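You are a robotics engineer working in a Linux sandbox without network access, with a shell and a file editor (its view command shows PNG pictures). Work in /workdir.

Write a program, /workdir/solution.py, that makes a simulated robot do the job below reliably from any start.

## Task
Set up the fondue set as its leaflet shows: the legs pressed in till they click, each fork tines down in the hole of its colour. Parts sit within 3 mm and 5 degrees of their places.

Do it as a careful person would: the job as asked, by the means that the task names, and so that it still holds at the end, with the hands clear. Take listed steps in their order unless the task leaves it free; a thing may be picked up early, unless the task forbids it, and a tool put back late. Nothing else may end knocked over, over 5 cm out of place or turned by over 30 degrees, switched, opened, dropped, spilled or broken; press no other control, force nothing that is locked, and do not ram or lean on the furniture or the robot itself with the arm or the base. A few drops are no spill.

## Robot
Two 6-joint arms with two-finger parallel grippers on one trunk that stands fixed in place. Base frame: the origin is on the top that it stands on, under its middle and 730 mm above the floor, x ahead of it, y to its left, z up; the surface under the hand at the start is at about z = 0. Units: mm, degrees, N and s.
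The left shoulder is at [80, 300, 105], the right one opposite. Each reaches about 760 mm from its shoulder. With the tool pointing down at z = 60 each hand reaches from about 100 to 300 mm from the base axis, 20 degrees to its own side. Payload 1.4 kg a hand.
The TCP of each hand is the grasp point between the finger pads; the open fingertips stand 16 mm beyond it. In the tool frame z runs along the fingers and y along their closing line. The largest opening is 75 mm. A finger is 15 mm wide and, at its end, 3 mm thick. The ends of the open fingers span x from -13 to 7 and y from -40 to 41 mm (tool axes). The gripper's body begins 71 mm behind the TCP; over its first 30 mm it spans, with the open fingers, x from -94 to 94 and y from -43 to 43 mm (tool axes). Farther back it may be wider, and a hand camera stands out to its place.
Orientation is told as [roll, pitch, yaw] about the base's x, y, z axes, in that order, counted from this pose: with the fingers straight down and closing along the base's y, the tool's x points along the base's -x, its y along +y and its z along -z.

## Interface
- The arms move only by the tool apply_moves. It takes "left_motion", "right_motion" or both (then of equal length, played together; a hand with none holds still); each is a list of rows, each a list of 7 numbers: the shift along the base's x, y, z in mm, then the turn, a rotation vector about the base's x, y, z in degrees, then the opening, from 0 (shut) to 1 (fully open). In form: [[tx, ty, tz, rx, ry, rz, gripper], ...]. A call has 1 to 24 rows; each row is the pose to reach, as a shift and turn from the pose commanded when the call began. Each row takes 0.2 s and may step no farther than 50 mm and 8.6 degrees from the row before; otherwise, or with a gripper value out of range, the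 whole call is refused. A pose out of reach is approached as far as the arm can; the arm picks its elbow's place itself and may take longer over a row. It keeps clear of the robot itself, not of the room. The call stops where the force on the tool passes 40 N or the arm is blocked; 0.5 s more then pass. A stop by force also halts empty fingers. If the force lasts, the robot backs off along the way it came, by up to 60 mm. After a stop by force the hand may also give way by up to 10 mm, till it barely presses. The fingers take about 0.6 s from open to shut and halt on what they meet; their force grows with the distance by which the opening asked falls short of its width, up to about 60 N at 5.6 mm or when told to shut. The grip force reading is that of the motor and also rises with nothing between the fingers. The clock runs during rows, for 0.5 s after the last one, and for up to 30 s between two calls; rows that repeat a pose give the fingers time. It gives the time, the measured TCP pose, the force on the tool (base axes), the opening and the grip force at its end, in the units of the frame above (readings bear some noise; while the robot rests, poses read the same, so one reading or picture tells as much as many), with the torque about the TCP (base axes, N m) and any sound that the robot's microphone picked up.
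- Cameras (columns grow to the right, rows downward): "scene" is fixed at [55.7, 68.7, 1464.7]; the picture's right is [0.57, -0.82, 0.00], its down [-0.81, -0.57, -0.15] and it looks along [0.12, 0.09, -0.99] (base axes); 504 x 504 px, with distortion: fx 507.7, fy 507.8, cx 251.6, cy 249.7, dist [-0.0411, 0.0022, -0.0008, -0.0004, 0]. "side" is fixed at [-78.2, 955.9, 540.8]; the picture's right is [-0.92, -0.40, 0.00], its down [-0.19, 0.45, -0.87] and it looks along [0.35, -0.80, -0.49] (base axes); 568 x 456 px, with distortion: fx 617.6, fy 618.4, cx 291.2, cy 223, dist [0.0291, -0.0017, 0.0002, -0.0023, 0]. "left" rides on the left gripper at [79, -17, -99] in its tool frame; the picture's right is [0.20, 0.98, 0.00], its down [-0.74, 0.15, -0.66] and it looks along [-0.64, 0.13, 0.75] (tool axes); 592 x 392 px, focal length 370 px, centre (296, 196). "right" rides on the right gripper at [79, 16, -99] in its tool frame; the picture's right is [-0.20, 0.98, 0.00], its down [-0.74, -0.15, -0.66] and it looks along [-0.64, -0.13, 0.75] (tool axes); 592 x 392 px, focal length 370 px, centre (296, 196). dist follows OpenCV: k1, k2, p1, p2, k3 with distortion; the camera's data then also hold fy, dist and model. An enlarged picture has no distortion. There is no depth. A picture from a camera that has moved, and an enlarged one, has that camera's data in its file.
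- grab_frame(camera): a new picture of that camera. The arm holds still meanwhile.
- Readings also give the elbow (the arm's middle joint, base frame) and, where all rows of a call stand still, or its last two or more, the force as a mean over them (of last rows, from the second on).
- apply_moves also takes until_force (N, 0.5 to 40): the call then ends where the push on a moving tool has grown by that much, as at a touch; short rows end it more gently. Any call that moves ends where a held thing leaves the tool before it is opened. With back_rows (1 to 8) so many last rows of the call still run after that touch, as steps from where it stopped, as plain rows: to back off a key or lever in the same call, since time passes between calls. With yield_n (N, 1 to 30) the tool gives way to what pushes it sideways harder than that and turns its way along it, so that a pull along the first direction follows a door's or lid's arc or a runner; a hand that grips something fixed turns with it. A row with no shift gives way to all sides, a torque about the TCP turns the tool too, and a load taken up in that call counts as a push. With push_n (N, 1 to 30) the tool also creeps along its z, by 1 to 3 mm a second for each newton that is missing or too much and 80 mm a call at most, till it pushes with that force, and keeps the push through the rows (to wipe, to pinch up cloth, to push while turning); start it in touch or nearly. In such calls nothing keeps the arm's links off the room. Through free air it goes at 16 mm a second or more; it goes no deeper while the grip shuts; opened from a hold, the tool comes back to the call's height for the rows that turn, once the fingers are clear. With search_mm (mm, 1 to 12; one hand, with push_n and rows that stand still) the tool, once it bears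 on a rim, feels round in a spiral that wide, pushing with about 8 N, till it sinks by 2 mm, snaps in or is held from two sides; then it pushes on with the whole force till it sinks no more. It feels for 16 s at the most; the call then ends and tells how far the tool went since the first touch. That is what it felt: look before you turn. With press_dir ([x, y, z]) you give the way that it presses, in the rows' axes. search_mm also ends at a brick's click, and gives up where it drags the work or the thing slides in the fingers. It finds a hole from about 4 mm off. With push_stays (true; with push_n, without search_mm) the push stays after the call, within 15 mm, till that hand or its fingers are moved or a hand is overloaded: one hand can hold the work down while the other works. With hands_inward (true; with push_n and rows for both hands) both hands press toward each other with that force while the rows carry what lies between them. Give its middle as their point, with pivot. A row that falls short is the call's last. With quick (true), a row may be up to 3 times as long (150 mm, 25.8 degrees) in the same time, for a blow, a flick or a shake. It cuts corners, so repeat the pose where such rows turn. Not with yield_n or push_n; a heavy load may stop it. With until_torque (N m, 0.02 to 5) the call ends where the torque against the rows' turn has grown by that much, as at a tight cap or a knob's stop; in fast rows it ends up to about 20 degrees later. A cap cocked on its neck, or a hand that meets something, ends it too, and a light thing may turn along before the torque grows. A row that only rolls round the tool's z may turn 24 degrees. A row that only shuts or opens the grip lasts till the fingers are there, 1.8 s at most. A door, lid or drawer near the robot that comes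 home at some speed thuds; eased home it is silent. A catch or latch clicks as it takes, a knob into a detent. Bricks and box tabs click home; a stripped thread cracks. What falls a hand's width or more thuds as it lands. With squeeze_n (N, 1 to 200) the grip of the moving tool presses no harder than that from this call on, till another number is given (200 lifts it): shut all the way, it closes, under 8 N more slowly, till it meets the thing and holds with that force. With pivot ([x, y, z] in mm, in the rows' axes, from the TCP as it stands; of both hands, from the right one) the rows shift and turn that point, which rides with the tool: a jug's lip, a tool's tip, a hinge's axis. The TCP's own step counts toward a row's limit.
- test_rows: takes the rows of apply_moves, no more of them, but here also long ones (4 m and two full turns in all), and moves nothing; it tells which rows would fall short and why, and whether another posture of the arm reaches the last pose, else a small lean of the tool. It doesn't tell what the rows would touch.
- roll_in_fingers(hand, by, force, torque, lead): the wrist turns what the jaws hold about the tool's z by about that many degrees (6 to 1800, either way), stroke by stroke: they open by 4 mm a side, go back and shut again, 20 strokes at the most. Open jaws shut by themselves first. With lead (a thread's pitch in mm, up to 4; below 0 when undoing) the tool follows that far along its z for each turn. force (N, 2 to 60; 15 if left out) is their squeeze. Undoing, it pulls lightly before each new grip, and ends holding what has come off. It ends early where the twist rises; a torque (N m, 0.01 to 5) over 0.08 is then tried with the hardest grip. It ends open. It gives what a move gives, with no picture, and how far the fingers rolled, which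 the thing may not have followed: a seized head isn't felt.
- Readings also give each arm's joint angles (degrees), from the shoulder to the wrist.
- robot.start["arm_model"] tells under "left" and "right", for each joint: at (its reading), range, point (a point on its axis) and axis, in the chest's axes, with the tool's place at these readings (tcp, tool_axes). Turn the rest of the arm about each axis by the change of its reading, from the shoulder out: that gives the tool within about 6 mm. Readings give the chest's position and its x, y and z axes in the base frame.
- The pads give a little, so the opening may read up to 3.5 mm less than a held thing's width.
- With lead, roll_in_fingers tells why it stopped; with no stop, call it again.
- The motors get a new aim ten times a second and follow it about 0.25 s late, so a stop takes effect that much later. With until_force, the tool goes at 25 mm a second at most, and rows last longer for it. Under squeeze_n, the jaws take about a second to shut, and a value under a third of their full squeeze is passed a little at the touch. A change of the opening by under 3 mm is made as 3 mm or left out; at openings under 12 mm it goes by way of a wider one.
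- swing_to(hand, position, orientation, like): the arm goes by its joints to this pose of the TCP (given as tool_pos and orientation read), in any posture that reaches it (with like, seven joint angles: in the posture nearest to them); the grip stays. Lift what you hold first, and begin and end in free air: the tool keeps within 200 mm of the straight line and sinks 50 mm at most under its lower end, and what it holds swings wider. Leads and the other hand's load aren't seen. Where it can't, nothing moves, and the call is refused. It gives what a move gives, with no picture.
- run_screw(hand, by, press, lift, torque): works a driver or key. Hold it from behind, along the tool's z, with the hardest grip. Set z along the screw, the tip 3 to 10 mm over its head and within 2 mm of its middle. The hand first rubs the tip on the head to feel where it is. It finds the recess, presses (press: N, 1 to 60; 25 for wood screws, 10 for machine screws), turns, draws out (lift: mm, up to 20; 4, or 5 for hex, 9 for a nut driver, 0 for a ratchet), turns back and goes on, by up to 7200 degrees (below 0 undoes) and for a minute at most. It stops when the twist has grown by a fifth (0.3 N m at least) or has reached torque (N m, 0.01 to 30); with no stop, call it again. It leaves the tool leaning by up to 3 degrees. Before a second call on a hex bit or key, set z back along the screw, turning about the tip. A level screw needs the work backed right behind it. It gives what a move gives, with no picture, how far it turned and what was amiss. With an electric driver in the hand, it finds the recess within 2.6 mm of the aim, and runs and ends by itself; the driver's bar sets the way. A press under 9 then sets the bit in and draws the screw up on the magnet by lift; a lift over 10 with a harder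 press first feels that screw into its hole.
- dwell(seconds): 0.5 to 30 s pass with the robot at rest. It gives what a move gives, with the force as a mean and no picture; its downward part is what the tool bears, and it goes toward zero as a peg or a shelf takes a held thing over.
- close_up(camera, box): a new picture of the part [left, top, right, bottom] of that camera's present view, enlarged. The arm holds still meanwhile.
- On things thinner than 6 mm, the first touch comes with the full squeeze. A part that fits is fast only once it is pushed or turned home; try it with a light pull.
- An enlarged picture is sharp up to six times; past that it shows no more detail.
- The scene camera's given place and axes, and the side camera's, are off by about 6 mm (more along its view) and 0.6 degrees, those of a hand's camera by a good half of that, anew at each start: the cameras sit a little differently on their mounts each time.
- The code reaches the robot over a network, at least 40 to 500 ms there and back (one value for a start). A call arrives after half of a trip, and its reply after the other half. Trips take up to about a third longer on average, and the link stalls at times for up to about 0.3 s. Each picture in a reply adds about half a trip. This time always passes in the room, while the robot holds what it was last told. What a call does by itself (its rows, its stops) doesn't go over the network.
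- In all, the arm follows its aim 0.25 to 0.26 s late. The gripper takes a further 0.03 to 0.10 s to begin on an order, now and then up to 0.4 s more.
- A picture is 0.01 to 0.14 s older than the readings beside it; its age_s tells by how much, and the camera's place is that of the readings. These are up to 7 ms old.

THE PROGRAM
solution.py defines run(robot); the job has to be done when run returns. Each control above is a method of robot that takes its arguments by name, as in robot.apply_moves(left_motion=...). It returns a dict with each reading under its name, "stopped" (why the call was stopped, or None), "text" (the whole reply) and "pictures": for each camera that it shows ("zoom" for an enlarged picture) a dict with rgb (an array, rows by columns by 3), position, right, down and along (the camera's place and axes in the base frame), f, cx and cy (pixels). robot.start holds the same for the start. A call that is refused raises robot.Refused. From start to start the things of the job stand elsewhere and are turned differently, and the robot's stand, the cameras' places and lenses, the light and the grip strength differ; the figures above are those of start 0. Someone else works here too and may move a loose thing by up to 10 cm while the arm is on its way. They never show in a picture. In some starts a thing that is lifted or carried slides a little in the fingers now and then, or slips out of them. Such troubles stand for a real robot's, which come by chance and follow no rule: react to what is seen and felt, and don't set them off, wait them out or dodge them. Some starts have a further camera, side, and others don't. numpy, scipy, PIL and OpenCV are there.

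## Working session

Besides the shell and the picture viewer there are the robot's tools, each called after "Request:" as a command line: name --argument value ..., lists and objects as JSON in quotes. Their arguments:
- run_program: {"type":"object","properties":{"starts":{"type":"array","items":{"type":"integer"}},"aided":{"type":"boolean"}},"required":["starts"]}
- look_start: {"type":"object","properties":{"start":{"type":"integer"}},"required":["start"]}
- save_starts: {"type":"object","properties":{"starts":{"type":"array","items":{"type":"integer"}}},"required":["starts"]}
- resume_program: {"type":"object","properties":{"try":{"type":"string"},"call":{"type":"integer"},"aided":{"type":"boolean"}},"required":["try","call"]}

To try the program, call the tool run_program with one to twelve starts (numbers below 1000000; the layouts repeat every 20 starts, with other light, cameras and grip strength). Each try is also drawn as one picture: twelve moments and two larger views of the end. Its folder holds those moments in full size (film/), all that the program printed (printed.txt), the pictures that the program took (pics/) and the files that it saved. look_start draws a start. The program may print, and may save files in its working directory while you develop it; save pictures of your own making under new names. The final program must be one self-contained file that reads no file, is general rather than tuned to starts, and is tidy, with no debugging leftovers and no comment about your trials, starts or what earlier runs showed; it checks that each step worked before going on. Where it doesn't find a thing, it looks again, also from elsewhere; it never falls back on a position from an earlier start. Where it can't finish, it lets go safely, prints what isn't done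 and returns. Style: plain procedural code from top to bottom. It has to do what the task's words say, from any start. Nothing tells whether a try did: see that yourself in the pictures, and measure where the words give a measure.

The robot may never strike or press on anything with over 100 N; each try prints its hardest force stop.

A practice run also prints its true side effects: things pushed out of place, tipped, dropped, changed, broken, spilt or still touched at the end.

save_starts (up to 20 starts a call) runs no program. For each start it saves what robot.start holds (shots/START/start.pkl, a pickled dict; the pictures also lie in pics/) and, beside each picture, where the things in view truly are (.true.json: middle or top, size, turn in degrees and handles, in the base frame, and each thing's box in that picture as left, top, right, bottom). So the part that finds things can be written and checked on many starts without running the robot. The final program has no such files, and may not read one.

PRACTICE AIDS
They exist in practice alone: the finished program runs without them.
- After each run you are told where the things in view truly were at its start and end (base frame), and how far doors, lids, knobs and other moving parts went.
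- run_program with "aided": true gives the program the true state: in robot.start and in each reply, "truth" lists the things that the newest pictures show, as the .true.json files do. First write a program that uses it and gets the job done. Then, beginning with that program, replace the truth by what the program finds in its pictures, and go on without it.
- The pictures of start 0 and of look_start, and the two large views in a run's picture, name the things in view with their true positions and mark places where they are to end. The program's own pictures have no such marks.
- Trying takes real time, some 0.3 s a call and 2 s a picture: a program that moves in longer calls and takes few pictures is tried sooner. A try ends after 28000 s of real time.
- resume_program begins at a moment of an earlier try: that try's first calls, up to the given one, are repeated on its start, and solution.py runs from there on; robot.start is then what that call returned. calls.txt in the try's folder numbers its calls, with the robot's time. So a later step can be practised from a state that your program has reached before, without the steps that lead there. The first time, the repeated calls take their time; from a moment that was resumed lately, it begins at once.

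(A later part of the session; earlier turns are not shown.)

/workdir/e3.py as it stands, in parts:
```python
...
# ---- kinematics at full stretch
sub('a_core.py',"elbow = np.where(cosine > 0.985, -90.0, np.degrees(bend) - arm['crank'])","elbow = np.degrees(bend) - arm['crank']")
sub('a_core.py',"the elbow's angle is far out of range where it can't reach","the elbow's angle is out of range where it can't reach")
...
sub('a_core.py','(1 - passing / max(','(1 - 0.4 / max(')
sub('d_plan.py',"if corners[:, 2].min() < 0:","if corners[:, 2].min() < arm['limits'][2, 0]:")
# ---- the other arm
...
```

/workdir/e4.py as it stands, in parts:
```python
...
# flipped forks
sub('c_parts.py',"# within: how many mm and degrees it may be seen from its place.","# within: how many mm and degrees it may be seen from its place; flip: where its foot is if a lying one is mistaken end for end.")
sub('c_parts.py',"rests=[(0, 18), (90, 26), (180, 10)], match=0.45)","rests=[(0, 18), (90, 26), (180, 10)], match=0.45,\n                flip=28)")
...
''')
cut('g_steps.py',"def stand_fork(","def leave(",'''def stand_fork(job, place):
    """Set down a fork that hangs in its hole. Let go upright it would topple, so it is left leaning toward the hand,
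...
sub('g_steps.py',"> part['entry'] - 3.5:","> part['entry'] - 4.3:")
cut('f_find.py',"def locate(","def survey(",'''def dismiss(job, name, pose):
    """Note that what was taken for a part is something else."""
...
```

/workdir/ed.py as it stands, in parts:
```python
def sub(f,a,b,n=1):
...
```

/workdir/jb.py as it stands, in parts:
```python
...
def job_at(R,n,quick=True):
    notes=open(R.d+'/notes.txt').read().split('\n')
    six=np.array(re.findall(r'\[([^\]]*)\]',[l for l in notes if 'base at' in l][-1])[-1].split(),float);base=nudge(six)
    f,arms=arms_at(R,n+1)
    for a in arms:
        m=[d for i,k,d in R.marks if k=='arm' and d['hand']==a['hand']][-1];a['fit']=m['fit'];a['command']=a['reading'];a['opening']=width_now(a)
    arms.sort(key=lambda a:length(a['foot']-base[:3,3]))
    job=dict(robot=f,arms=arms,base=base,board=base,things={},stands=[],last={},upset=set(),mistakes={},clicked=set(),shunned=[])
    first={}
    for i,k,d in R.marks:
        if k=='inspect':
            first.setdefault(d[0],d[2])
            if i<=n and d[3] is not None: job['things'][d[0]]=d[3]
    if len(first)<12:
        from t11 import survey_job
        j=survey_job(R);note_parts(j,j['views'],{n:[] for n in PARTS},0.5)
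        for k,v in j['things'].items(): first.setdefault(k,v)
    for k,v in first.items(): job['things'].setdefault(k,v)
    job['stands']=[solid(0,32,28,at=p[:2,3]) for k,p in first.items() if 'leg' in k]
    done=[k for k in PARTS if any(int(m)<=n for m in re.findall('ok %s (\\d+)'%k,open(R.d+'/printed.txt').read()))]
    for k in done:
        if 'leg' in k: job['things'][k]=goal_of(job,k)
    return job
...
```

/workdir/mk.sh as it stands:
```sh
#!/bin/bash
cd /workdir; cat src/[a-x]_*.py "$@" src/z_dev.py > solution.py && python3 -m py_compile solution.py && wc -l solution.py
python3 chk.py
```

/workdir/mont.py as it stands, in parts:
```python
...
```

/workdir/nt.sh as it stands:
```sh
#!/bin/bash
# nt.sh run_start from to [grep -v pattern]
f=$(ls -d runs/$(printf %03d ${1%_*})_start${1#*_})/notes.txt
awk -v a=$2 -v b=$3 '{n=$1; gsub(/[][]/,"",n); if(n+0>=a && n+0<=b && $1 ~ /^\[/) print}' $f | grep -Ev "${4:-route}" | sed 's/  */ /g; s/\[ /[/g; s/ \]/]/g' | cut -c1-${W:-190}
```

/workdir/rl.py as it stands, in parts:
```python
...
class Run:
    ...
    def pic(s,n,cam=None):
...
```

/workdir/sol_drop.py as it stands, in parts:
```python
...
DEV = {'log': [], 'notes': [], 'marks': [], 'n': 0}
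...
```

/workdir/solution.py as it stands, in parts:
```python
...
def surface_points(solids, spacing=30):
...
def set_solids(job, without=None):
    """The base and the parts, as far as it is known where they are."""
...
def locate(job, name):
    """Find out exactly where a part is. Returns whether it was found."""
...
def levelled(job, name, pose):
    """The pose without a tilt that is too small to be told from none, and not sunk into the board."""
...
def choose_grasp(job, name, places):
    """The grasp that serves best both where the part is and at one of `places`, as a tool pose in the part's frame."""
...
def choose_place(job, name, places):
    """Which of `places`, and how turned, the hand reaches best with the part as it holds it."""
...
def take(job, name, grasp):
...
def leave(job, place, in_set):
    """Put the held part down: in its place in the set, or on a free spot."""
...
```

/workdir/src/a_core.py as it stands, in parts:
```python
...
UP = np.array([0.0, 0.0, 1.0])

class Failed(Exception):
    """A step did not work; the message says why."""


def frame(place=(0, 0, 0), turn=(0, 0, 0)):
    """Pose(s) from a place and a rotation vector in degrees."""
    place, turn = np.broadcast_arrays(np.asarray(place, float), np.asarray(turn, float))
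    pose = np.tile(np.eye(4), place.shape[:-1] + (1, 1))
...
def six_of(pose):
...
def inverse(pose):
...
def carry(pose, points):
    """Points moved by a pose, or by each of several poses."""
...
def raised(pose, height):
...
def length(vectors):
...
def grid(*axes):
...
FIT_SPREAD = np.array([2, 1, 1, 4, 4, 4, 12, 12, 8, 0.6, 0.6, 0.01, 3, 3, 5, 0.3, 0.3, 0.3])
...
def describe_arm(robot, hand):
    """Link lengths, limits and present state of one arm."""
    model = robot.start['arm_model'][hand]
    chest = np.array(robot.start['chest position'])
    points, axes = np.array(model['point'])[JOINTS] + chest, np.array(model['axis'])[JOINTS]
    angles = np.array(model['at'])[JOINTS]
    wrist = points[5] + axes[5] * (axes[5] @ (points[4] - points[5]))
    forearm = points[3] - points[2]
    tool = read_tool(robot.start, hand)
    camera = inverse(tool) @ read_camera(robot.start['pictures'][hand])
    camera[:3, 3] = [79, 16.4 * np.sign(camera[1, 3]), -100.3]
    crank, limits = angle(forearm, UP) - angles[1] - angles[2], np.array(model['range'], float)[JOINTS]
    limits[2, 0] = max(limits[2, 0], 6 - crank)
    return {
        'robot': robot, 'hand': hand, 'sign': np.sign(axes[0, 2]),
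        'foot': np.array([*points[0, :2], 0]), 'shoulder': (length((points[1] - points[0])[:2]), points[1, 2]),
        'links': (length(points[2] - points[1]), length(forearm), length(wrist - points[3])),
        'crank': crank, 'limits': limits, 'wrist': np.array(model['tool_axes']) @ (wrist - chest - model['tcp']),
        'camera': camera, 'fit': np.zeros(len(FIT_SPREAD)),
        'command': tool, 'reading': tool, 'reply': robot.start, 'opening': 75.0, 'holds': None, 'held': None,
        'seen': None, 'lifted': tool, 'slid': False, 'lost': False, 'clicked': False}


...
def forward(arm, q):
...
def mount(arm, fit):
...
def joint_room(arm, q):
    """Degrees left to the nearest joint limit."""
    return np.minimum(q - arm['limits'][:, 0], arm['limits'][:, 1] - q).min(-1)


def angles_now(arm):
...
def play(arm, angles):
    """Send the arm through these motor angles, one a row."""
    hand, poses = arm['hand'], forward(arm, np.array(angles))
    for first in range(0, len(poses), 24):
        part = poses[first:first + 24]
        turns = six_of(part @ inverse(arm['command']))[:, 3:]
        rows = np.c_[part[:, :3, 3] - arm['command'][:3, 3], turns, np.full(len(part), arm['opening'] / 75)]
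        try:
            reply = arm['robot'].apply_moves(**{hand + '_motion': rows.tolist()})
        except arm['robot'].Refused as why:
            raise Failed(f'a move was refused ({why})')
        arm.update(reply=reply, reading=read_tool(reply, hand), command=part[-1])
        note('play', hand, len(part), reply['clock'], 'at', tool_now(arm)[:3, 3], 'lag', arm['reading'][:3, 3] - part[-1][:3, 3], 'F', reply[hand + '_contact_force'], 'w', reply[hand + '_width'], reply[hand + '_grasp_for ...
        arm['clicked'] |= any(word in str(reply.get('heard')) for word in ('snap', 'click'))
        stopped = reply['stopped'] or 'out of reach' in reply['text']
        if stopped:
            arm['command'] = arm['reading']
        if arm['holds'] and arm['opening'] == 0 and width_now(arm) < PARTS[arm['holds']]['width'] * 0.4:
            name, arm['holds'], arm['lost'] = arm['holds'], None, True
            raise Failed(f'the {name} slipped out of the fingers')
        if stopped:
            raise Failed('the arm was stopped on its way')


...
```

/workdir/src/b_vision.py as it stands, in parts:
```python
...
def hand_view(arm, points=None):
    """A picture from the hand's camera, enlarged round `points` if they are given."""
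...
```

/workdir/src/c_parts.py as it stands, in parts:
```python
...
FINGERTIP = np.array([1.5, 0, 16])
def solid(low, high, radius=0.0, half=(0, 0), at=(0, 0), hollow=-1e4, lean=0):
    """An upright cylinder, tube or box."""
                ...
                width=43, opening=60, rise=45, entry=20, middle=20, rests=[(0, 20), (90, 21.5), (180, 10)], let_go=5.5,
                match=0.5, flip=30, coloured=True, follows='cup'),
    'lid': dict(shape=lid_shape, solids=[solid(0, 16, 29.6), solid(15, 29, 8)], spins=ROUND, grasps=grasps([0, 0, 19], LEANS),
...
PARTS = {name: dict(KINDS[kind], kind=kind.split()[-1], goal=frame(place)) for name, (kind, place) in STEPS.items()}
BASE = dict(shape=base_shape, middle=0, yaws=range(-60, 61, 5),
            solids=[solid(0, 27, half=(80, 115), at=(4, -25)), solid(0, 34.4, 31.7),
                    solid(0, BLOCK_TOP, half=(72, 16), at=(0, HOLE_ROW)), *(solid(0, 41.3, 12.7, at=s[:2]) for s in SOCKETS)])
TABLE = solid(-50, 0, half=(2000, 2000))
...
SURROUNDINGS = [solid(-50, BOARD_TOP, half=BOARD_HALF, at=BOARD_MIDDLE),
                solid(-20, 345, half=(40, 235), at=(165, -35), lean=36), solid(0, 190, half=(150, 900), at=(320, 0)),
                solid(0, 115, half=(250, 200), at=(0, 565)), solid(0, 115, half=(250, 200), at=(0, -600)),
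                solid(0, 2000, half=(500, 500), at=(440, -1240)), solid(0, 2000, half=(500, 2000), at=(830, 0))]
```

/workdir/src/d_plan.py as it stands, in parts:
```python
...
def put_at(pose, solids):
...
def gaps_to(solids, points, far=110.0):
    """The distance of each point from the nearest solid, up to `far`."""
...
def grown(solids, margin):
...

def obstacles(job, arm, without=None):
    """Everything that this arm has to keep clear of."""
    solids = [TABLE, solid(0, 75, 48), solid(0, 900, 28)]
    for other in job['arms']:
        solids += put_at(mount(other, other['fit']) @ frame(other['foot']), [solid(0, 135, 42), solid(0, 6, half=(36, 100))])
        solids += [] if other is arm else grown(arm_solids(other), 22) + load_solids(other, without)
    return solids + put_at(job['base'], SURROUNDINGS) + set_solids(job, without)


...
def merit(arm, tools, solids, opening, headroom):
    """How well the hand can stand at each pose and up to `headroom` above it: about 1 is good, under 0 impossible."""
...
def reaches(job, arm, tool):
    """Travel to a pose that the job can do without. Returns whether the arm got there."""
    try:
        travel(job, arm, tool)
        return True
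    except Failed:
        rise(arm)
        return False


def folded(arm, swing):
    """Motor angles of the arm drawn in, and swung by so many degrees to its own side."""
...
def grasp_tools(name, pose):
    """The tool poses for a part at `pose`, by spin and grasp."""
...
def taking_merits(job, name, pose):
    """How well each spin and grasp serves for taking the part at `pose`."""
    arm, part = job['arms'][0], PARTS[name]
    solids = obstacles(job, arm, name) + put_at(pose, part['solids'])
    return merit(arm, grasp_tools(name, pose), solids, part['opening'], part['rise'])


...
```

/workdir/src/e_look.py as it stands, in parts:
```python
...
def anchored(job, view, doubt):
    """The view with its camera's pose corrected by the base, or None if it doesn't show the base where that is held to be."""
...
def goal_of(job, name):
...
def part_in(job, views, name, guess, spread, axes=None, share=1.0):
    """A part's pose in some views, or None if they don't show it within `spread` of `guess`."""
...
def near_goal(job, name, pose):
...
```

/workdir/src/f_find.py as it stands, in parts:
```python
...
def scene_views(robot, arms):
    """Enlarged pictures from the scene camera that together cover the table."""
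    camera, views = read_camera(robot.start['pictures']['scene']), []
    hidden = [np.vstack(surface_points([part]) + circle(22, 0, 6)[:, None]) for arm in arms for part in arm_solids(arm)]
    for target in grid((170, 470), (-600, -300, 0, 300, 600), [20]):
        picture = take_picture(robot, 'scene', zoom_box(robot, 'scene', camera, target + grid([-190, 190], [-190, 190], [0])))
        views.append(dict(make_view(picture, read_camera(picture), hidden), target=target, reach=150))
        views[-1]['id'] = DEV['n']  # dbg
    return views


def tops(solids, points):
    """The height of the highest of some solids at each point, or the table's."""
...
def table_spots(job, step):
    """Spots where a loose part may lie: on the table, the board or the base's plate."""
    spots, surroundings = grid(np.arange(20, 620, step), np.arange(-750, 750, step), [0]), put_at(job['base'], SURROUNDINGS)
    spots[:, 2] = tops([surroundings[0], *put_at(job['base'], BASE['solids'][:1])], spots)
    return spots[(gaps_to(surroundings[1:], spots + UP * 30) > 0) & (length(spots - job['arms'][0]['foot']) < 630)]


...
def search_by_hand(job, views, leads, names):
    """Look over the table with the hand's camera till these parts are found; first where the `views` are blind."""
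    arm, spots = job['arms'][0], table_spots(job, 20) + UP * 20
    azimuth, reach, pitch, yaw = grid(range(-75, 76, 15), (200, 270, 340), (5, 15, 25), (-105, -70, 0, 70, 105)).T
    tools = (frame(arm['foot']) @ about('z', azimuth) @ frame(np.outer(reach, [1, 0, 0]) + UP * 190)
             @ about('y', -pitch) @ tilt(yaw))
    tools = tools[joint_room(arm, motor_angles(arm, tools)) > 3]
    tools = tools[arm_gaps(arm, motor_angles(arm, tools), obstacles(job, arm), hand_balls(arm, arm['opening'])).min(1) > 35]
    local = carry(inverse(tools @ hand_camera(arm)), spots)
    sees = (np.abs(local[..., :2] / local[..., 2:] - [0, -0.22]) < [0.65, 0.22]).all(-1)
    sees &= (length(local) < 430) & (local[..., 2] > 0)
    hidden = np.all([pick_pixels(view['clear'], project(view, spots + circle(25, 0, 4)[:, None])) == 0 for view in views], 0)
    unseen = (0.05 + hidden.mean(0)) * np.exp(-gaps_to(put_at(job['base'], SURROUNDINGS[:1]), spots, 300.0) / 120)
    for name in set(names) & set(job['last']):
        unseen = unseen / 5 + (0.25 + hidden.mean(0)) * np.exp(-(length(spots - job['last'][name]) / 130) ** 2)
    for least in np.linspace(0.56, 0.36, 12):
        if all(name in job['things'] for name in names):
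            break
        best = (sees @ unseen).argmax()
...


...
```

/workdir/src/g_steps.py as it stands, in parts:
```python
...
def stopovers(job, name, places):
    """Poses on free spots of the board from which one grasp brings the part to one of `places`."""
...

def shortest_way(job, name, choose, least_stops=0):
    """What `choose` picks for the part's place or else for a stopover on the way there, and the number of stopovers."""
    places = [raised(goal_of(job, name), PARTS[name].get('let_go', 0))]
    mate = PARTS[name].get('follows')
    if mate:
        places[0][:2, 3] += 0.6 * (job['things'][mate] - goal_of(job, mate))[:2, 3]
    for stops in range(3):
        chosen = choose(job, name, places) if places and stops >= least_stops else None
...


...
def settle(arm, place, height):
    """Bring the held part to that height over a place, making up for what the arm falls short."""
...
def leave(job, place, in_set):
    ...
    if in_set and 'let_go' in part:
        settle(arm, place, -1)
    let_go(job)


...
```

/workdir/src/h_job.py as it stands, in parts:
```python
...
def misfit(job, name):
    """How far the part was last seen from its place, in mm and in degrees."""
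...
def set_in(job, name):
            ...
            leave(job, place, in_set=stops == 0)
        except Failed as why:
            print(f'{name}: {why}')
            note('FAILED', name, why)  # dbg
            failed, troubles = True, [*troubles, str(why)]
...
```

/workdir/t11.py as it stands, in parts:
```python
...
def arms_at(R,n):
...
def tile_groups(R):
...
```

View /workdir/v/a.png

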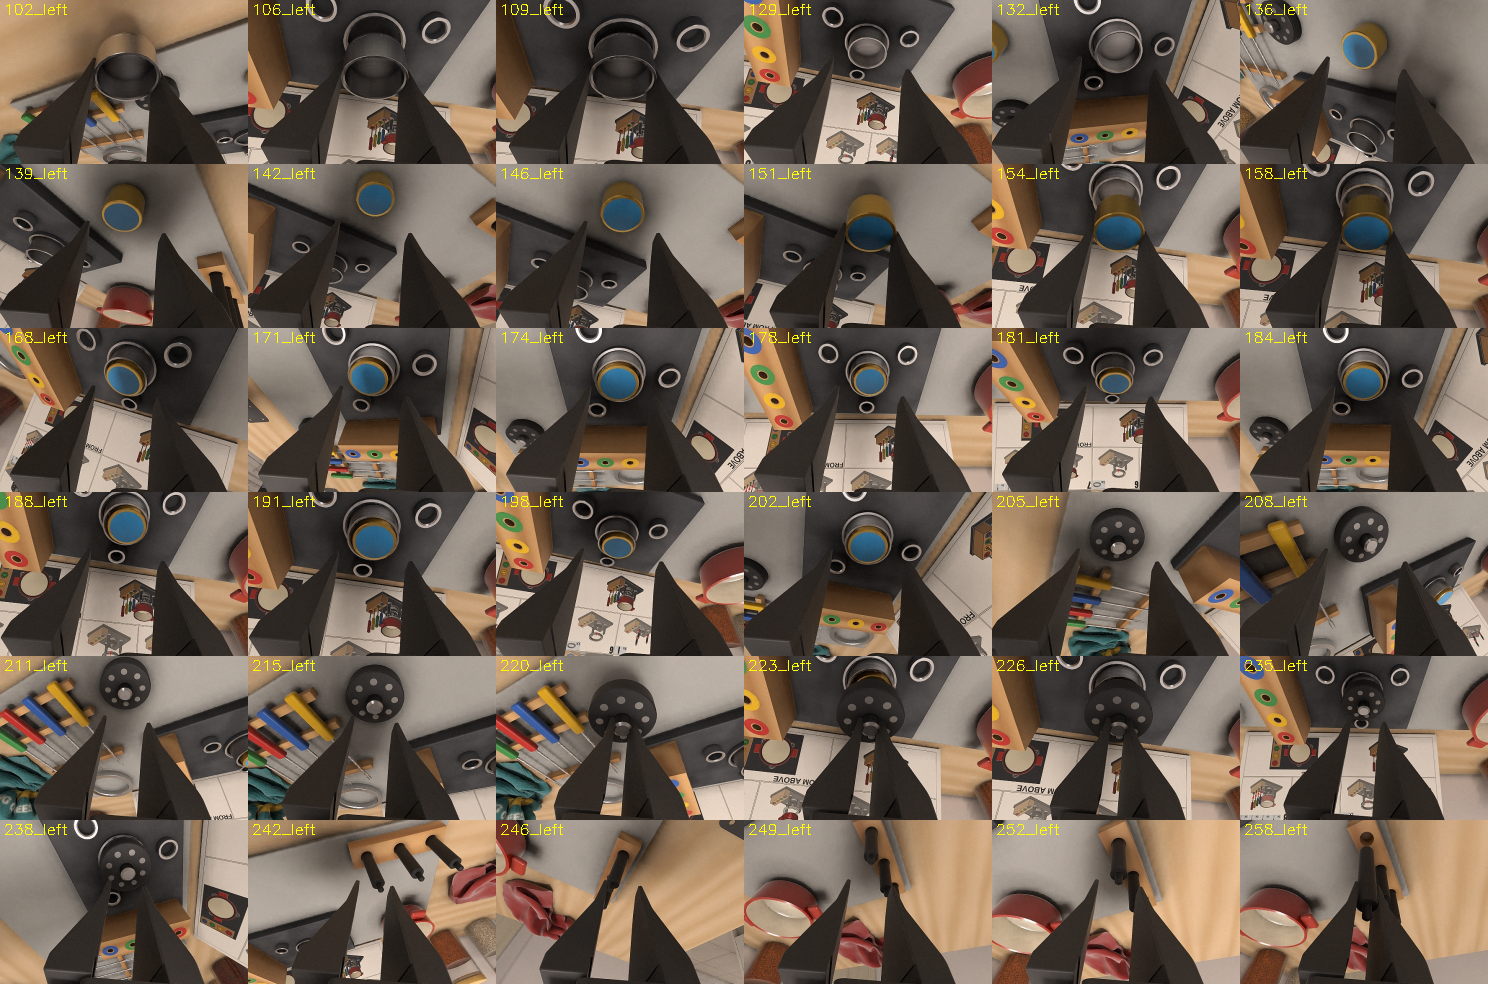

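```bash
cd /workdir && cat > t48.py <<'P'
from jb import *
import json,io,contextlib,jb,t11,rl
R=Run('35_150')
with contextlib.redirect_stdout(io.StringIO()): job=job_at(R,130)
arm=job['arms'][0];job['things']['cup']=goal_of(job,'cup')
def load(n):
    p=json.load(open('runs/034_start150/pics/%03d_left.json'%n));p['rgb']=cv2.imread('runs/034_start150/pics/%03d_left.png'%n)[:,:,::-1].copy();return p
def V(n,w):
    class F:
        start=job['robot'].start
        def dwell(s,seconds):pass
        def grab_frame(s,camera): return {'pictures':{camera:load(n)}}
    arm['robot']=F();arm['reply']=dict(arm['reply'],left_width=w);return hand_view(arm)
import builtins
job['things'].pop('tin',None)
for name,p,w in [('cup',(129,132),62),('tin',(168,171),53),('cup',(168,171),53),('cup',(174,178),53),('tin',(174,178),53),('tin',(181,184),53),('tin',(198,202),62),('cup',(198,202),62),('lid',(235,238),26)]:
    job['things'].pop(name,None)
    with contextlib.redirect_stdout(io.StringIO()):
        vs=[anchored(job,V(n,w),2) for n in p];g=goal_of(job,name)
        pose=part_in(job,[v for v in vs if v],name,g,[12,12,10,18,18,23*(name=='lid')]);job['things'][name]=pose
        m=np.array(misfit(job,name))
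    print(name,p,[v is not None for v in vs],m,carry(pose,[[0,0,15]])[0]-carry(g,[[0,0,15]])[0],six_of(inverse(g)@pose)[3:5])
P
python t48.py; W=170 ./nt.sh 35_150 110 147 'route|viewpoints|base ' | head -60
```

```text
cup (129, 132) [True, True] [1.5 1.9] [0.33 1.4  0.7 ] [-1.36 -1.33]
tin (168, 171) [True, True] [3.22 0.2 ] [-1.    3.03  0.31] [-0.17  0.11]
cup (168, 171) [True, True] [1.74 1.52] [0.34 1.76 0.65] [-1.52 -0.04]
cup (174, 178) [True, True] [1.6  2.42] [0.19 1.64 0.5 ] [-1.48 -1.91]
tin (174, 178) [True, True] [3.1 0.4] [-0.96  2.91 -0.05] [-0.33 -0.23]
tin (181, 184) [True, True] [3.13 0.45] [-1.02  2.93  0.08] [-0.37  0.27]
tin (198, 202) [True, True] [2.76 0.38] [-0.72  2.63  0.03] [-0.37 -0.06]
cup (198, 202) [True, True] [1.3  0.37] [0.09 1.22 0.47] [-0.12 -0.35]
lid (235, 238) [True, True] [1.98 0.28] [ 0.67  1.79 -0.52] [0.15 0.24]
[110] play left 19 261.40 at [240.49 360.19 79.96] lag [-0.73 -0.15 0.89] F [1.0, -1.0, 0.9] w 61.80 0.10 
[113] play left 16 267.00 at [222.95 330.56 82.56] lag [0.75 0.25 -0.03] F [1.0, -0.2, 1.4] w 61.80 0.00 
[115] part tin 2 0.79 [-1.36 -2.36 0.25 -0.06 -0.06 -0.] [238.07 332.1 10.25]
[115] evidence tin [0.86 0.56] [89, 90]
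[115] in place? tin [-149.69 4.06 -21.45] [-0.07 -0.05 -0.]
[115] grasp tin [1, 0] 0.96 1.00
[116] play left 8 271.80 at [238.31 331.9 107.79] lag [0.19 -0.26 -0.5] F [-0.7, 0.1, -1.0] w 61.80 0.10 
[118] part tin 1 0.84 [2.25 1.14 -0.36 -0.02 0.01 0.] [240.29 333.26 9.89]
[119] play left 6 275.60 at [240.08 333.8 78.44] lag [-0.33 0.52 0.53] F [-0.5, -0.8, 1.6] w 61.80 0.00 
[121] part tin 1 0.87 [-0.67 0.44 -0.21 -0.03 0.01 -0.] [239.61 333.68 9.68]
[122] play left 6 279.40 at [240.47 333.77 48.15] lag [0.76 -0.03 0.47] F [-0.1, 1.6, 1.5] w 61.80 0.10 
[123] play left 2 281.20 at [240.51 333.91 48.13] lag [0.76 0.17 0.37] F [-0.3, -0.3, -0.5] w 41.00 52.90 
[124] play left 7 283.40 at [240.77 334.13 92.17] lag [1.04 0.4 -0.59] F [-3.6, -0.8, -2.4] w 41.00 53.00 
[126] held tin near [0.09 0.13 0.26 0.05 -0.01 0.] gain 1.00 [0.09 0.15 0.29 0.11 -0. 0.01]
[126] place tin 36 1.00 [388.35 328.16 37.2 0. 0. -9.87]
[127] play left 11 288.20 at [388.46 328.08 117.93] lag [-0.85 0.06 -0.01] F [0.6, -0.4, -0.1] w 41.00 52.70 
[129] held tin near [0.08 0.02 -0.14 0.09 -0.06 -0.01] gain 1.00 [0.08 0.03 -0.14 0.11 -0.06 -0.01]
[130] play left 5 291.90 at [388.8 327.94 104.62] lag [-0.51 -0.09 0.7] F [-1.3, 1.8, 1.0] w 41.00 53.30 
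[130] bring 28 [-0.49 -0.14 28.69 0.04 0.02 -0.13]
[132] held tin near [0.13 0. -0.22 -0. -0. 0.] gain 1.00 [0.09 0.02 -0.15 0.16 0.02 -0.01]
[133] play left 3 295.30 at [389.94 327.11 99.23] lag [0.35 0.37 0.33] F [1.3, 0.6, 0.8] w 41.00 53.20 
[133] bring 23 [0.26 0.41 23.36 -0.06 0.05 0.04]
[135] play left 4 297.20 at [389.53 327.05 89.42] lag [-0.07 0.31 0.55] F [0.1, -0.4, 0.8] w 41.00 52.80 
[135] bring 13 [-0.07 0.27 13.55 -0.04 -0.05 0.04]
[136] play left 5 298.90 at [389.26 326.62 74.36] lag [-0.33 -0.13 0.5] F [0.1, -0.3, 0.8] w 41.00 53.10 
[136] bring -2 [-0.27 -0.22 -1.51 -0.03 -0.04 0.04]
[137] play left 2 300.10 at [390.46 326.45 74.37] lag [0.88 -0.34 -0.51] F [-6.3, 0.8, -2.1] w 41.00 53.00 
[137] bring -1 [0.94 -0.18 -1.5 -0.03 -0.04 0.04]
[138] play left 2 301.20 at [390.06 326.83 74.37] lag [0.48 0.06 -0.51] F [1.8, 0.1, 0.6] w 41.00 52.90 
[138] bring -1 [0.48 0.12 -1.51 -0.03 -0.04 0.04]
[140] play left 2 303.00 at [389.77 327.3 74.97] lag [0.18 0.56 0.09] F [2.0, 0.9, -0.7] w 53.10 0.20 
[141] play left 6 304.90 at [389.63 327.05 115.32] lag [0.05 0.29 -1.58] F [-0.5, 0.1, -0.8] w 53.10 0.00 
[142] play left 8 308.60 at [379.94 355.63 109.76] lag [0.25 0.84 1.64] F [-2.4, -1.1, -1.7] w 53.10 0.00 
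[145] play left 13 313.60 at [355.72 276.65 134.24] lag [0.47 -1.37 -0.29] F [2.7, -0.5, 0.0] w 53.10 0.10 
[147] part tin 2 0.89 [-0.03 2.44 -3.91 -0.26 0.23 0.] [389.04 329.34 31.73]
[147] evidence tin [0.92 0.88] [71, 71]
[147] in place? tin [1.37 1.35 0.03] [-0.23 0.11 0.]
```

```bash
cd /workdir && cat > t49.py <<'P'
from rl import *
import re,os
def arr(s):return np.array(s.split(),float)
for d in sorted(glob.glob('runs/0[23]*')):
    if int(d[5:8])<24 or not os.path.exists(d+'/notes.txt'):continue
    L=open(d+'/notes.txt').read().split('\n')
    cup=None;st=0
    for i,l in enumerate(L):
        m=re.match(r'\[(\d+)\] in place\? cup \[(.*?)\]',l)
        if m: cup=arr(m[2])
        m=re.match(r'\[(\d+)\] place tin 36 \S+ \[(.*?)\]',l)
        if m and arr(m[2])[2]>33: st=1;pl=arr(m[2]);br=None
        m=re.match(r'\[(\d+)\] bring \S+ \[(.*?)\]',l)
        if m and st: br=arr(m[2]);n=int(m[1])
        m=re.match(r'\[(\d+)\] in place\? tin \[(.*?)\]',l)
        if m and st:
            st=0;t=arr(m[2])
            if br is None or length(t)>8: continue
            R=Run(d);r=R.log[n][1];hand='left' if pl[1]>0 else 'right';yaw=r[hand+'_orientation'][2]
            fol=0.6*cup[:2]*(int(d[5:8])>=31)
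            e=t[:2]-fol-br[:2];c,s=np.cos(np.radians(yaw)),np.sin(np.radians(yaw))
            print(d[5:],'cup',cup[:2].round(1),'tin',t[:2].round(1),'br',br[:3].round(1),'yaw',round(yaw),'err tool',np.array([c*e[0]+s*e[1],-s*e[0]+c*e[1]]).round(1))
P
python t49.py
```

```text
024_start104 cup [-0.8 -0.2] tin [-0.7 -0.5] br [-0.3  0.3 -1.6] yaw -81 err tool [ 0.7 -0.5]
024_start112 cup [-1.2  0.7] tin [-0.6 -1.3] br [ 0.2  0.6 -0.8] yaw 0 err tool [-0.9 -1.9]
024_start114 cup [-1.9  0.5] tin [0.6 1.6] br [-0.3  0.  -1.7] yaw 18 err tool [1.3 1.3]
024_start115 cup [ 0.3 -1.4] tin [-0.1 -1.2] br [-0.6  0.1 -0.9] yaw -2 err tool [ 0.6 -1.3]
024_start116 cup [-0.2  0. ] tin [-0.   0.1] br [-0.3 -0.2 -0.7] yaw -1 err tool [0.3 0.4]
024_start117 cup [0.2 0.4] tin [ 1.8 -0.9] br [ 0.2  0.1 -1.2] yaw -2 err tool [ 1.5 -1. ]
024_start118 cup [-1.   1.2] tin [1.5 0. ] br [-0.3 -0.2 -1.3] yaw -10 err tool [1.8 0.5]
024_start119 cup [-0.7 -1. ] tin [0.8 0.6] br [ 0.5 -0.1 -1.4] yaw -14 err tool [0.1 0.7]
025_start104 cup [-0.8  0.2] tin [-0.3 -0.8] br [ 0.3 -0.  -1.2] yaw -1 err tool [-0.6 -0.8]
025_start114 cup [-0.9  0.4] tin [ 1.4 -0.7] br [ 0.6  0.1 -1.4] yaw -12 err tool [ 0.9 -0.7]
025_start116 cup [-1.   0.4] tin [ 1.7 -0.1] br [-0.1  0.4 -0.6] yaw -71 err tool [1.1 1.5]
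025_start117 cup [ 0.  -0.5] tin [0.2 0.3] br [-0.1  0.4 -1.2] yaw 38 err tool [ 0.1 -0.3]
025_start120 cup [-0.3 -0.5] tin [0.6 0.2] br [ 0.4 -0.  -1.4] yaw -1 err tool [0.2 0.2]
025_start121 cup [-0.7  0.7] tin [-0.5  0.4] br [-0.6 -0.1 -0.5] yaw 102 err tool [ 0.5 -0.2]
026_start104 cup [-0.2 -0.3] tin [ 0.3 -0.1] br [ 0.1 -0.  -1.3] yaw -1 err tool [ 0.2 -0.1]
026_start114 cup [-1.3  0.4] tin [ 1.4 -0.4] br [ 0.6 -0.1 -0.3] yaw -12 err tool [ 0.8 -0.2]
026_start122 cup [0.8 0. ] tin [0.8 0.6] br [-0.   0.  -2.4] yaw -5 err tool [0.7 0.6]
026_start123 cup [-0.5 -1. ] tin [-0.5 -2. ] br [-0.3 -0.1 -1.3] yaw 6 err tool [-0.4 -1.8]
029_start114 cup [-1.3  0.7] tin [ 0.4 -1. ] br [ 0.3  0.4 -0.7] yaw -12 err tool [ 0.4 -1.4]
029_start119 cup [0.9 0.7] tin [0.2 0.4] br [-0.  -0.3 -1.6] yaw -15 err tool [0.1 0.8]
029_start121 cup [0.7 0.5] tin [-0.5 -0.2] br [-1.4  1.  -0.6] yaw 101 err tool [-1.4 -0.6]
029_start94 cup [-0.8 -2.1] tin [-2.5 -0.9] br [-0.3  0.  -1.3] yaw -12 err tool [-2.  -1.4]
029_start96 cup [-0.1 -0. ] tin [0.8 0.3] br [ 0.  -0.6 -1.2] yaw 69 err tool [ 1.1 -0.4]
029_start98 cup [-0.6 -0.3] tin [0.9 0.9] br [-0.1  0.3 -1. ] yaw -10 err tool [0.9 0.8]
031_start135 cup [-1.2 -2. ] tin [ 0.7 -2. ] br [ 0.   0.4 -0.9] yaw -1 err tool [ 1.4 -1.2]
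032_start101 cup [-0.3  0.5] tin [-1.   0.7] br [ 0.  -0.2  0.9] yaw 21 err tool [-0.5  0.8]
032_start102 cup [-1.2  0.1] tin [0.4 0.6] br [0.3 0.2 1.9] yaw -5 err tool [0.8 0.4]
032_start108 cup [-1.7  0.1] tin [ 0.4 -0.1] br [-0.2 -1.   3.1] yaw -10 err tool [1.5 1.1]
032_start135 cup [ 0.5 -2.2] tin [ 1.1 -0.7] br [-0.  -0.1  1.4] yaw -2 err tool [0.8 0.6]
035_start144 cup [-1.5 -0. ] tin [-0.2  0.2] br [ 0.2 -0.  -1.1] yaw -1 err tool [0.6 0.2]
035_start150 cup [0.9 0.2] tin [1.4 1.4] br [ 0.5  0.1 -1.5] yaw 2 err tool [0.4 1.1]
```

```bash
cd /workdir && cp -r src src_bak10 && cat > t50.py <<'P'
from jb import *
import io,contextlib
R=Run('35_150')
with contextlib.redirect_stdout(io.StringIO()): job=job_at(R,147)
for a in job['arms']: a['barred']=[]
job['things']['tin']=frame([-1,3,0])@goal_of(job,'tin')
g=shortest_way(job,'tin',choose_grasp)[0];print('fingertips in tin frame',carry(g,[FINGERTIP]))
P
python t50.py; cat ed.py
```

```text
grasp tin [34, 0] 0.9333211411365596 0.9953290864881124
fingertips in tin frame [[ 0.  0. 22.]]
def sub(f,a,b,n=1):
    s=open('src/'+f).read(); assert s.count(a)>=1,(f,a); open('src/'+f,'w').write(s.replace(a,b) if n==0 else s.replace(a,b,n))
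def cut(f,a,b,new):
    s=open('src/'+f).read(); i=s.index(a); j=s.index(b,i) if b else len(s); open('src/'+f,'w').write(s[:i]+new+s[j:])
```

```bash
cd /workdir && python - <<'P'
from ed import *
sub('a_core.py','''class Failed(Exception):
    """A step did not work; the message says why."""
''','''class Failed(Exception):
    """A step did not work; the message says why."""


class Stopped(Failed):
    """The arm did not get to the end of a move."""
''')
sub('a_core.py',"""'camera': camera, 'fit': np.zeros(len(FIT_SPREAD)),""","""'camera': camera, 'fit': np.zeros(len(FIT_SPREAD)), 'barred': [],""")
sub('a_core.py','''    """Degrees left to the nearest joint limit."""
    return np.minimum(q - arm['limits'][:, 0], arm['limits'][:, 1] - q).min(-1)
''','''    """Degrees left to the nearest joint limit, or to a posture at which the robot has halted to keep clear of itself."""
    barred = [np.abs((q - posture) * [0.5, 1, 1, 1, 0.5, 0.3]).max(-1) - 3 for posture in arm['barred']]
    return np.min([np.minimum(q - arm['limits'][:, 0], arm['limits'][:, 1] - q).min(-1), *barred], 0)
''')
sub('a_core.py','''            arm['command'] = arm['reading']
''','''            arm['command'] = arm['reading']
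        if 'would meet' in reply['text']:
            arm['barred'].append(angles_now(arm))
''')
sub('a_core.py',"raise Failed('the arm was stopped on its way')","raise Stopped('the arm was stopped on its way')")
sub('f_find.py','''        except Failed:
            if near_goal(job, name, guess):
''','''        except Failed as why:
            if near_goal(job, name, guess) or isinstance(why, Stopped):
''')
sub('d_plan.py' if 'def obstacles' in open('src/d_plan.py').read() else 'c_parts.py','''def obstacles(job, arm, without=None):
    """Everything that this arm has to keep clear of."""
    solids = [TABLE, solid(0, 75, 48), solid(0, 900, 28)]
    for other in job['arms']:
        solids += put_at(mount(other, other['fit']) @ frame(other['foot']), [solid(0, 135, 42), solid(0, 6, half=(36, 100))])
''','''def body_solids(job, arm):
    """The trunk and the arms' feet, with the room that the robot keeps round them."""
    solids = put_at(mount(arm, arm['fit']), [solid(0, 82, 55), solid(0, 900, 35)])
    for other in job['arms']:
        solids += put_at(mount(other, other['fit']) @ frame(other['foot']), [solid(0, 135, 42), solid(0, 58, 9, (36, 100))])
    return solids


def obstacles(job, arm, without=None):
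    """Everything that this arm has to keep clear of."""
    solids = [TABLE, *body_solids(job, arm)]
    for other in job['arms']:
''')
sub('d_plan.py','''    """How well each spin and grasp serves for taking the part at `pose`."""
    arm, part = job['arms'][0], PARTS[name]
    solids = obstacles(job, arm, name) + put_at(pose, part['solids'])
    return merit(arm, grasp_tools(name, pose), solids, part['opening'], part['rise'])
''','''    """How well each spin and grasp serves for taking the part at `pose`. In the set, the fingers also need room to shut."""
    arm, part, tools = job['arms'][0], PARTS[name], grasp_tools(name, pose)
    solids = obstacles(job, arm, name)
    value = merit(arm, tools, solids + put_at(pose, part['solids']), part['opening'], part['rise'])
    if name == 'tin' and near_goal(job, name, pose):
        value = np.minimum(value, merit(arm, tools, solids, part['width'] + 4, 0))
    return value
'''.replace("In the set, the fingers also need room to shut.","On a tin in the cup, they must shut above its rim."))
sub('f_find.py',"grid((170, 470), (-600, -300, 0, 300, 600), [20])","grid((-130, 170, 470), (-600, -300, 0, 300, 600), [20])")
sub('f_find.py','''    spots, surroundings = grid(np.arange(20, 620, step), np.arange(-750, 750, step), [0]), put_at(job['base'], SURROUNDINGS)
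    spots[:, 2] = tops([surroundings[0], *put_at(job['base'], BASE['solids'][:1])], spots)
    return spots[(gaps_to(surroundings[1:], spots + UP * 30) > 0) & (length(spots - job['arms'][0]['foot']) < 630)]
''','''    arm, surroundings = job['arms'][0], put_at(job['base'], SURROUNDINGS)
    spots = grid(np.arange(-40, 620, step), np.arange(-750, 750, step), [0])
    spots[:, 2] = tops([surroundings[0], *put_at(job['base'], BASE['solids'][:1])], spots)
    free = gaps_to(surroundings[1:] + grown(body_solids(job, arm), -10), spots + UP * 30) > 0
    return spots[free & (length(spots - arm['foot']) < 630)]
''')
sub('f_find.py',"grid(range(-75, 76, 15), (200, 270, 340)","grid(range(-105, 106, 15), (200, 270, 340)")
sub('c_parts.py',"match=0.5, flip=30, coloured=True, follows='cup'),","match=0.5, within=(2.4, 5), flip=30, coloured=True, follows='cup'),")
sub('g_steps.py','''def shortest_way(job, name, choose, least_stops=0):
    """What `choose` picks for the part's place or else for a stopover on the way there, and the number of stopovers."""
    places = [raised(goal_of(job, name), PARTS[name].get('let_go', 0))]
    mate = PARTS[name].get('follows')
    if mate:
        places[0][:2, 3] += 0.6 * (job['things'][mate] - goal_of(job, mate))[:2, 3]
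''','''def allowance(job, name):
    """The shift from its place with which a part fits the one that it follows."""
    mate = PARTS[name].get('follows')
    return frame((job['things'][mate] - goal_of(job, mate))[:3, 3] * [0.6, 0.6, 0]) if mate else np.eye(4)


def shortest_way(job, name, choose, least_stops=0):
    """What `choose` picks for the part's place or else for a stopover on the way there, and the number of stopovers."""
    places = [allowance(job, name) @ raised(goal_of(job, name), PARTS[name].get('let_go', 0))]
''')
sub('g_steps.py',"        settle(arm, place, -1)\n","        settle(arm, inverse(allowance(job, name)) @ place, -1)\n")
P
sed -i "s/a\['fit'\]=m\['fit'\];/a['fit']=m['fit'];a['barred']=[];/" jb.py; python t50.py; grep -n "barred" t11.py | head -2; grep -n "def arms_at" -A12 t11.py | head -30; ls shots | tr '\n' ' '
```

```text
11:def arms_at(R,n):
12-    f=Fake(R,n);arms=[describe_arm(f,h) for h in ('left','right')]
13-    r=[r for k,r in R.log[:n] if 'left_tool_pos' in r][-1]
14-    for a in arms: a.update(reply=r,reading=read_tool(r,a['hand']))
15-    return f,arms
16-def tile_groups(R):
17-    ids=[i for i,c in R.ids() if c=='scene'];return [i for i in ids if i-1 not in ids]
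18-def survey_job(R):
19-    f,arms=arms_at(R,tile_groups(R)[0]);views=scene_views(f,arms)
20-    m,base=max(sightings(views,BASE,[resting(BASE,grid(np.arange(200,620,4),np.arange(-600,600,4),[0]),0,0)]),key=lambda l:l[0])
21-    job=dict(robot=f,arms=arms,base=base,board=base,views=views,things={},stands=[],last={},upset=set(),mistakes={},clicked=set())
22-    return job
23-if __name__=='__main__':
0 1 10 11 12 13 14 15 16 17 18 19 2 3 4 5 6 7 8 9 Traceback (most recent call last):
  File "/workdir/t50.py", line 4, in <module>
    with contextlib.redirect_stdout(io.StringIO()): job=job_at(R,147)
                                                        ~~~~~~^^^^^^^
  File "/workdir/jb.py", line 20, in job_at
    j=survey_job(R);note_parts(j,j['views'],{n:[] for n in PARTS},0.5)
  File "/workdir/t11.py", line 19, in survey_job
    f,arms=arms_at(R,tile_groups(R)[0]);views=scene_views(f,arms)
                                              ~~~~~~~~~~~^^^^^^^^
  File "src/f_find.py", line 10, in scene_views
    picture = take_picture(robot, 'scene', zoom_box(robot, 'scene', camera, target + grid([-190, 190], [-190, 190], [0])))
  File "src/b_vision.py", line 232, in take_picture
    return robot.close_up(camera=camera, box=[int(v) for v in box])['pictures']['zoom']
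           ~~~~~~~~~~~~~~^^^^^^^^^^^^^^^^^^^^^^^^^^^^^^^^^^^^^^^^^^
  File "/workdir/t11.py", line 10, in close_up
    s.n+=1; return {'pictures':{'zoom':s.R.pic(s.n-1)}}
                                       ~~~~~~~^^^^^^^
  File "/workdir/rl.py", line 15, in pic
    P=s.log[n][1]['pictures'];p=dict(P[cam] if cam else list(P.values())[0]);p['rgb']=cv2.imdecode(p['rgb'],1)[:,:,::-1].copy();return p
                                                        ~~~~~~~~~~~~~~~~^^^
IndexError: list index out of range
```

```bash
cd /workdir && sed -n 1,11p t11.py && python - <<'P'
s=open('t11.py').read()
s=s.replace("f,arms=arms_at(R,tile_groups(R)[0]);views=scene_views(f,arms)","f,arms=arms_at(R,tile_groups(R)[0]);f.blank=5*(int(R.d[5:8])<38);views=scene_views(f,arms)")
s=s.replace("        s.n+=1; return","        if getattr(s,'blank',0): s.blank-=1;p=s.R.pic(s.n);p['rgb']*=0;return {'pictures':{'zoom':p}}\n        s.n+=1; return")
open('t11.py','w').write(s)
P
python t50.py
cat > t51.py <<'P'
from jb import *
import io,contextlib,json,rl
R=Run('35_150')
with contextlib.redirect_stdout(io.StringIO()): job=job_at(R,100)
for a in job['arms']: a.update(fit=np.zeros(18),holds=None);a['command']=a['reading']=forward(a,folded(a,0))
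job['base']=frame([380,315,0]);job['things']={};job['stands']=[]
G=obstacles.__globals__;new=G['body_solids']
def old(job,arm):
    s=[solid(0,75,48),solid(0,900,28)]
    for o in job['arms']: s+=put_at(frame(o['foot']),[solid(0,135,42),solid(0,6,half=(36,100))])
    return s
for name,r in (('cup',26),('tin',21),('lid',30)):
  print(name)
  for x in range(180,-41,-20):
    line=''
    for f in (old,new):
      for y in range(40,300,20):
        p=frame([x,y,10*(x>157)])
        if gaps_to(old(job,0),p[None,:3,3]+UP*3)[0]<r: line+='  . ';continue
        G['body_solids']=f;v=taking_merits(job,name,p)[:,:11].max();line+='%4d'%max(v*10,-1)
      line+='   |'
    print('%4d'%x,line)
P
python t51.py
```

```text
# offline: repeat the scene searches of a run with the present finder. usage: t11.py run_start name [upset]
from rl import *
import rl,time
def note(*a): print(*a)
rl.note=note
class Fake:
    def __init__(s,R,n):
        s.R,s.n=R,n; s.start=dict(R.log[0][1],pictures={c:R.pic(0,c) for c in R.log[0][1]['pictures']})
    def close_up(s,**k):
        s.n+=1; return {'pictures':{'zoom':s.R.pic(s.n-1)}}
def arms_at(R,n):
grasp tin [0, 11] 0.9939640968351091 0.9945217396018128
fingertips in tin frame [[ 0.   0.  26.5]]
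cup
 180    9   9   9   9   9   9   9   9   9   9   9   9   9   |   9   9   9   9   9   9   9   9   9   9   9   9   9   |
 160    9   9   9   9   9   9   9   9   9   9   9   9   9   |   9   9   9   9   9   9   9   9   9   9   9   9   9   |
 140    8   8   8   8   8   8   9   9   9   9   9   9  -1   |   8   8   8   8   8   8   9   9   9   9   9   9  -1   |
 120    9   9   9   9   9   9   9   9  .   .   .   .   .    |   9   9   9   9   9   9   9   9  .   .   .   .   .    |
 100    9   9   9   9   9   9   9  .   .   .   .   .   .    |   8   9   9   9   9   9   9  .   .   .   .   .   .    |
  80    8   8   9   9   9   9   9  .   .   .   .   .   .    |   7   8   9   9   9   9   9  .   .   .   .   .   .    |
  60   .    8   9   9   9   9   9  .   .   .   .   .   .    |  .    8   8   9   9   9   9  .   .   .   .   .   .    |
  40   .   .    9   9   9   9   9  .   .   .   .   .   .    |  .   .    4   9   9   9   6  .   .   .   .   .   .    |
  20   .   .    9   9   9   9   9  .   .   .   .   .   .    |  .   .   -1   9   9   9   9  .   .   .   .   .   .    |
   0   .   .    9   9   9   9   9   9  .   .   .   .   .    |  .   .    7   9   9   9   9   9  .   .   .   .   .    |
 -20   .   .    8   9   9   9   9   9   9   9   9   9   9   |  .   .    8   9   9   9   9   9   9   9   7  -1  -1   |
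 -40   .   .    8   9   9   9   9   9   9   9   9   9   9   |  .   .    8   8   9   9   9   9   9   9   9   9   9   |
tin
 180    9   9   9   9   9   9   9   9   9   9   9   9   9   |   9   9   9   9   9   9   9   9   9   9   9   9   9   |
 160    9   9   9   9   9   9   9   9   9   9   9   9   9   |   9   9   9   9   9   9   9   9   9   9   9   9   9   |
 140    9   9   9   9   9   9   9   9   9   9   9   9   9   |   9   9   9   9   9   9   9   9   9   9   9   9   9   |
 120    9   9   9   9   9   9   9   9   9   9   9  -1  -1   |   9   9   9   9   9   9   9   9   9   9   9  -1  -1   |
 100    9   9   9   9   9   9   9  .   .   .   .   .   .    |   9   9   9   9   9   9   9  .   .   .   .   .   .    |
  80    8   8   9   9   9   9   9  .   .   .   .   .   .    |   7   8   9   9   9   9   9  .   .   .   .   .   .    |
  60    4   8   9   9   9   9   9  .   .   .   .   .   .    |  -1   6   9   9   9   9   9  .   .   .   .   .   .    |
  40   .    5   9   9   9   9   9  .   .   .   .   .   .    |  .   -1   9   9   9   9   9  .   .   .   .   .   .    |
  20   .   .    9   9   9   9   9  .   .   .   .   .   .    |  .   .    6   9   9   9   9  .   .   .   .   .   .    |
   0   .   .    9   9   9   9   9   9   9   9   9   0  -1   |  .   .    7   9   9   9   9   9   9   9  -1  -1  -1   |
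 -20   .   .    8   9   9   9   9   9   9   9   9   9   9   |  .   .    7   9   9   9   9   9   9   9   8   0   7   |
 -40   .    8   8   9   9   9   9   9   9   9   9   9   9   |  .    0   8   8   9   9   9   9   9   9   9   9   9   |
lid
 180    9   9   9   9   9   9   9   9   9   9   9   9   9   |   9   9   9   9   9   9   9   9   9   9   9   9   9   |
 160    9   9   9   9   9   9   9   9   9   9   9   9   9   |   9   9   9   9   9   9   9   9   9   9   9   9   9   |
 140    9   9   9   9   9   9   9   9   9   9   9   9   6   |   9   9   9   9   9   9   9   9   9   9   9   9   6   |
 120    9   9   9   9   9   9   9   9  .   .   .   .   .    |   9   9   9   9   9   9   9   9  .   .   .   .   .    |
 100    9   9   9   9   9   9   9  .   .   .   .   .   .    |   9   9   9   9   9   9   9  .   .   .   .   .   .    |
  80    8   9   9   9   9   9   9  .   .   .   .   .   .    |   6   9   9   9   9   9   9  .   .   .   .   .   .    |
  60   .    8   9   9   9   9   9  .   .   .   .   .   .    |  .    3   8   9   9   9   9  .   .   .   .   .   .    |
  40   .   .    8   9   9   9   9  .   .   .   .   .   .    |  .   .    5   8   9   9   9  .   .   .   .   .   .    |
  20   .   .    6   8   9   9   9  .   .   .   .   .   .    |  .   .    4   8   8   9   9  .   .   .   .   .   .    |
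   0   .   .    7   8   9   9   9   9  .   .   .   .   .    |  .   .    7   8   9   9   9   9  .   .   .   .   .    |
 -20   .   .    7   9   9   9   9   9   9   9   9   9   7   |  .   .    7   8   9   9   9   9   9   9   9   9   7   |
 -40   .   .    8   9   9   9   9   9   9   9   9   9   9   |  .   .    8   9   9   9   9   9   9   9   9   9   9   |
```

```bash
cd /workdir && cat > near_hook.txt <<'P'

_set_in = set_in
PARTS['tin']['within'] = (0.6, 5)
def set_in(job, name):
    if name == 'leg 1': raise Failed('dev stop')
    if name not in DEV.setdefault('moved', []):
        DEV['moved'].append(name)
        arm = job['arms'][0]
        rng = np.random.default_rng(int(job['base'][0, 3] * 1000) % 1000 + len(DEV['moved']))
        try:
            locate(job, name); old = job['things'][name] = levelled(job, name, job['things'][name])
            for _ in range(500):
                pose = mount(arm, arm['fit']) @ frame([rng.uniform(-20, 110), np.sign(arm['foot'][1]) * rng.uniform(70, 200), 0])
                pose = frame([*pose[:2, 3], 0])
                room = gaps_to(set_solids(job, name) + grown(body_solids(job, arm), -6) + put_at(job['base'], SURROUNDINGS[:1]), carry(pose, surface_points(PARTS[name]['solids'], 10)))
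                if room.min() > 8 and taking_merits(job, name, pose)[:, :11].max() > 0.6: break
            take(job, name, choose_grasp(job, name, [pose]))
            leave(job, choose_place(job, name, [pose]), in_set=False)
            print('HOOK put', name, pose[:2, 3].round(), DEV['n'], end='; ')
            job['things'][name] = old; job['upset'].discard(name)
        except Failed as why: print('HOOK failed', why)
    _set_in(job, name)
P
./mk.sh && cat near_hook.txt >> solution.py && python3 -m py_compile solution.py
```

```text
1814 solution.py
unused: []
```

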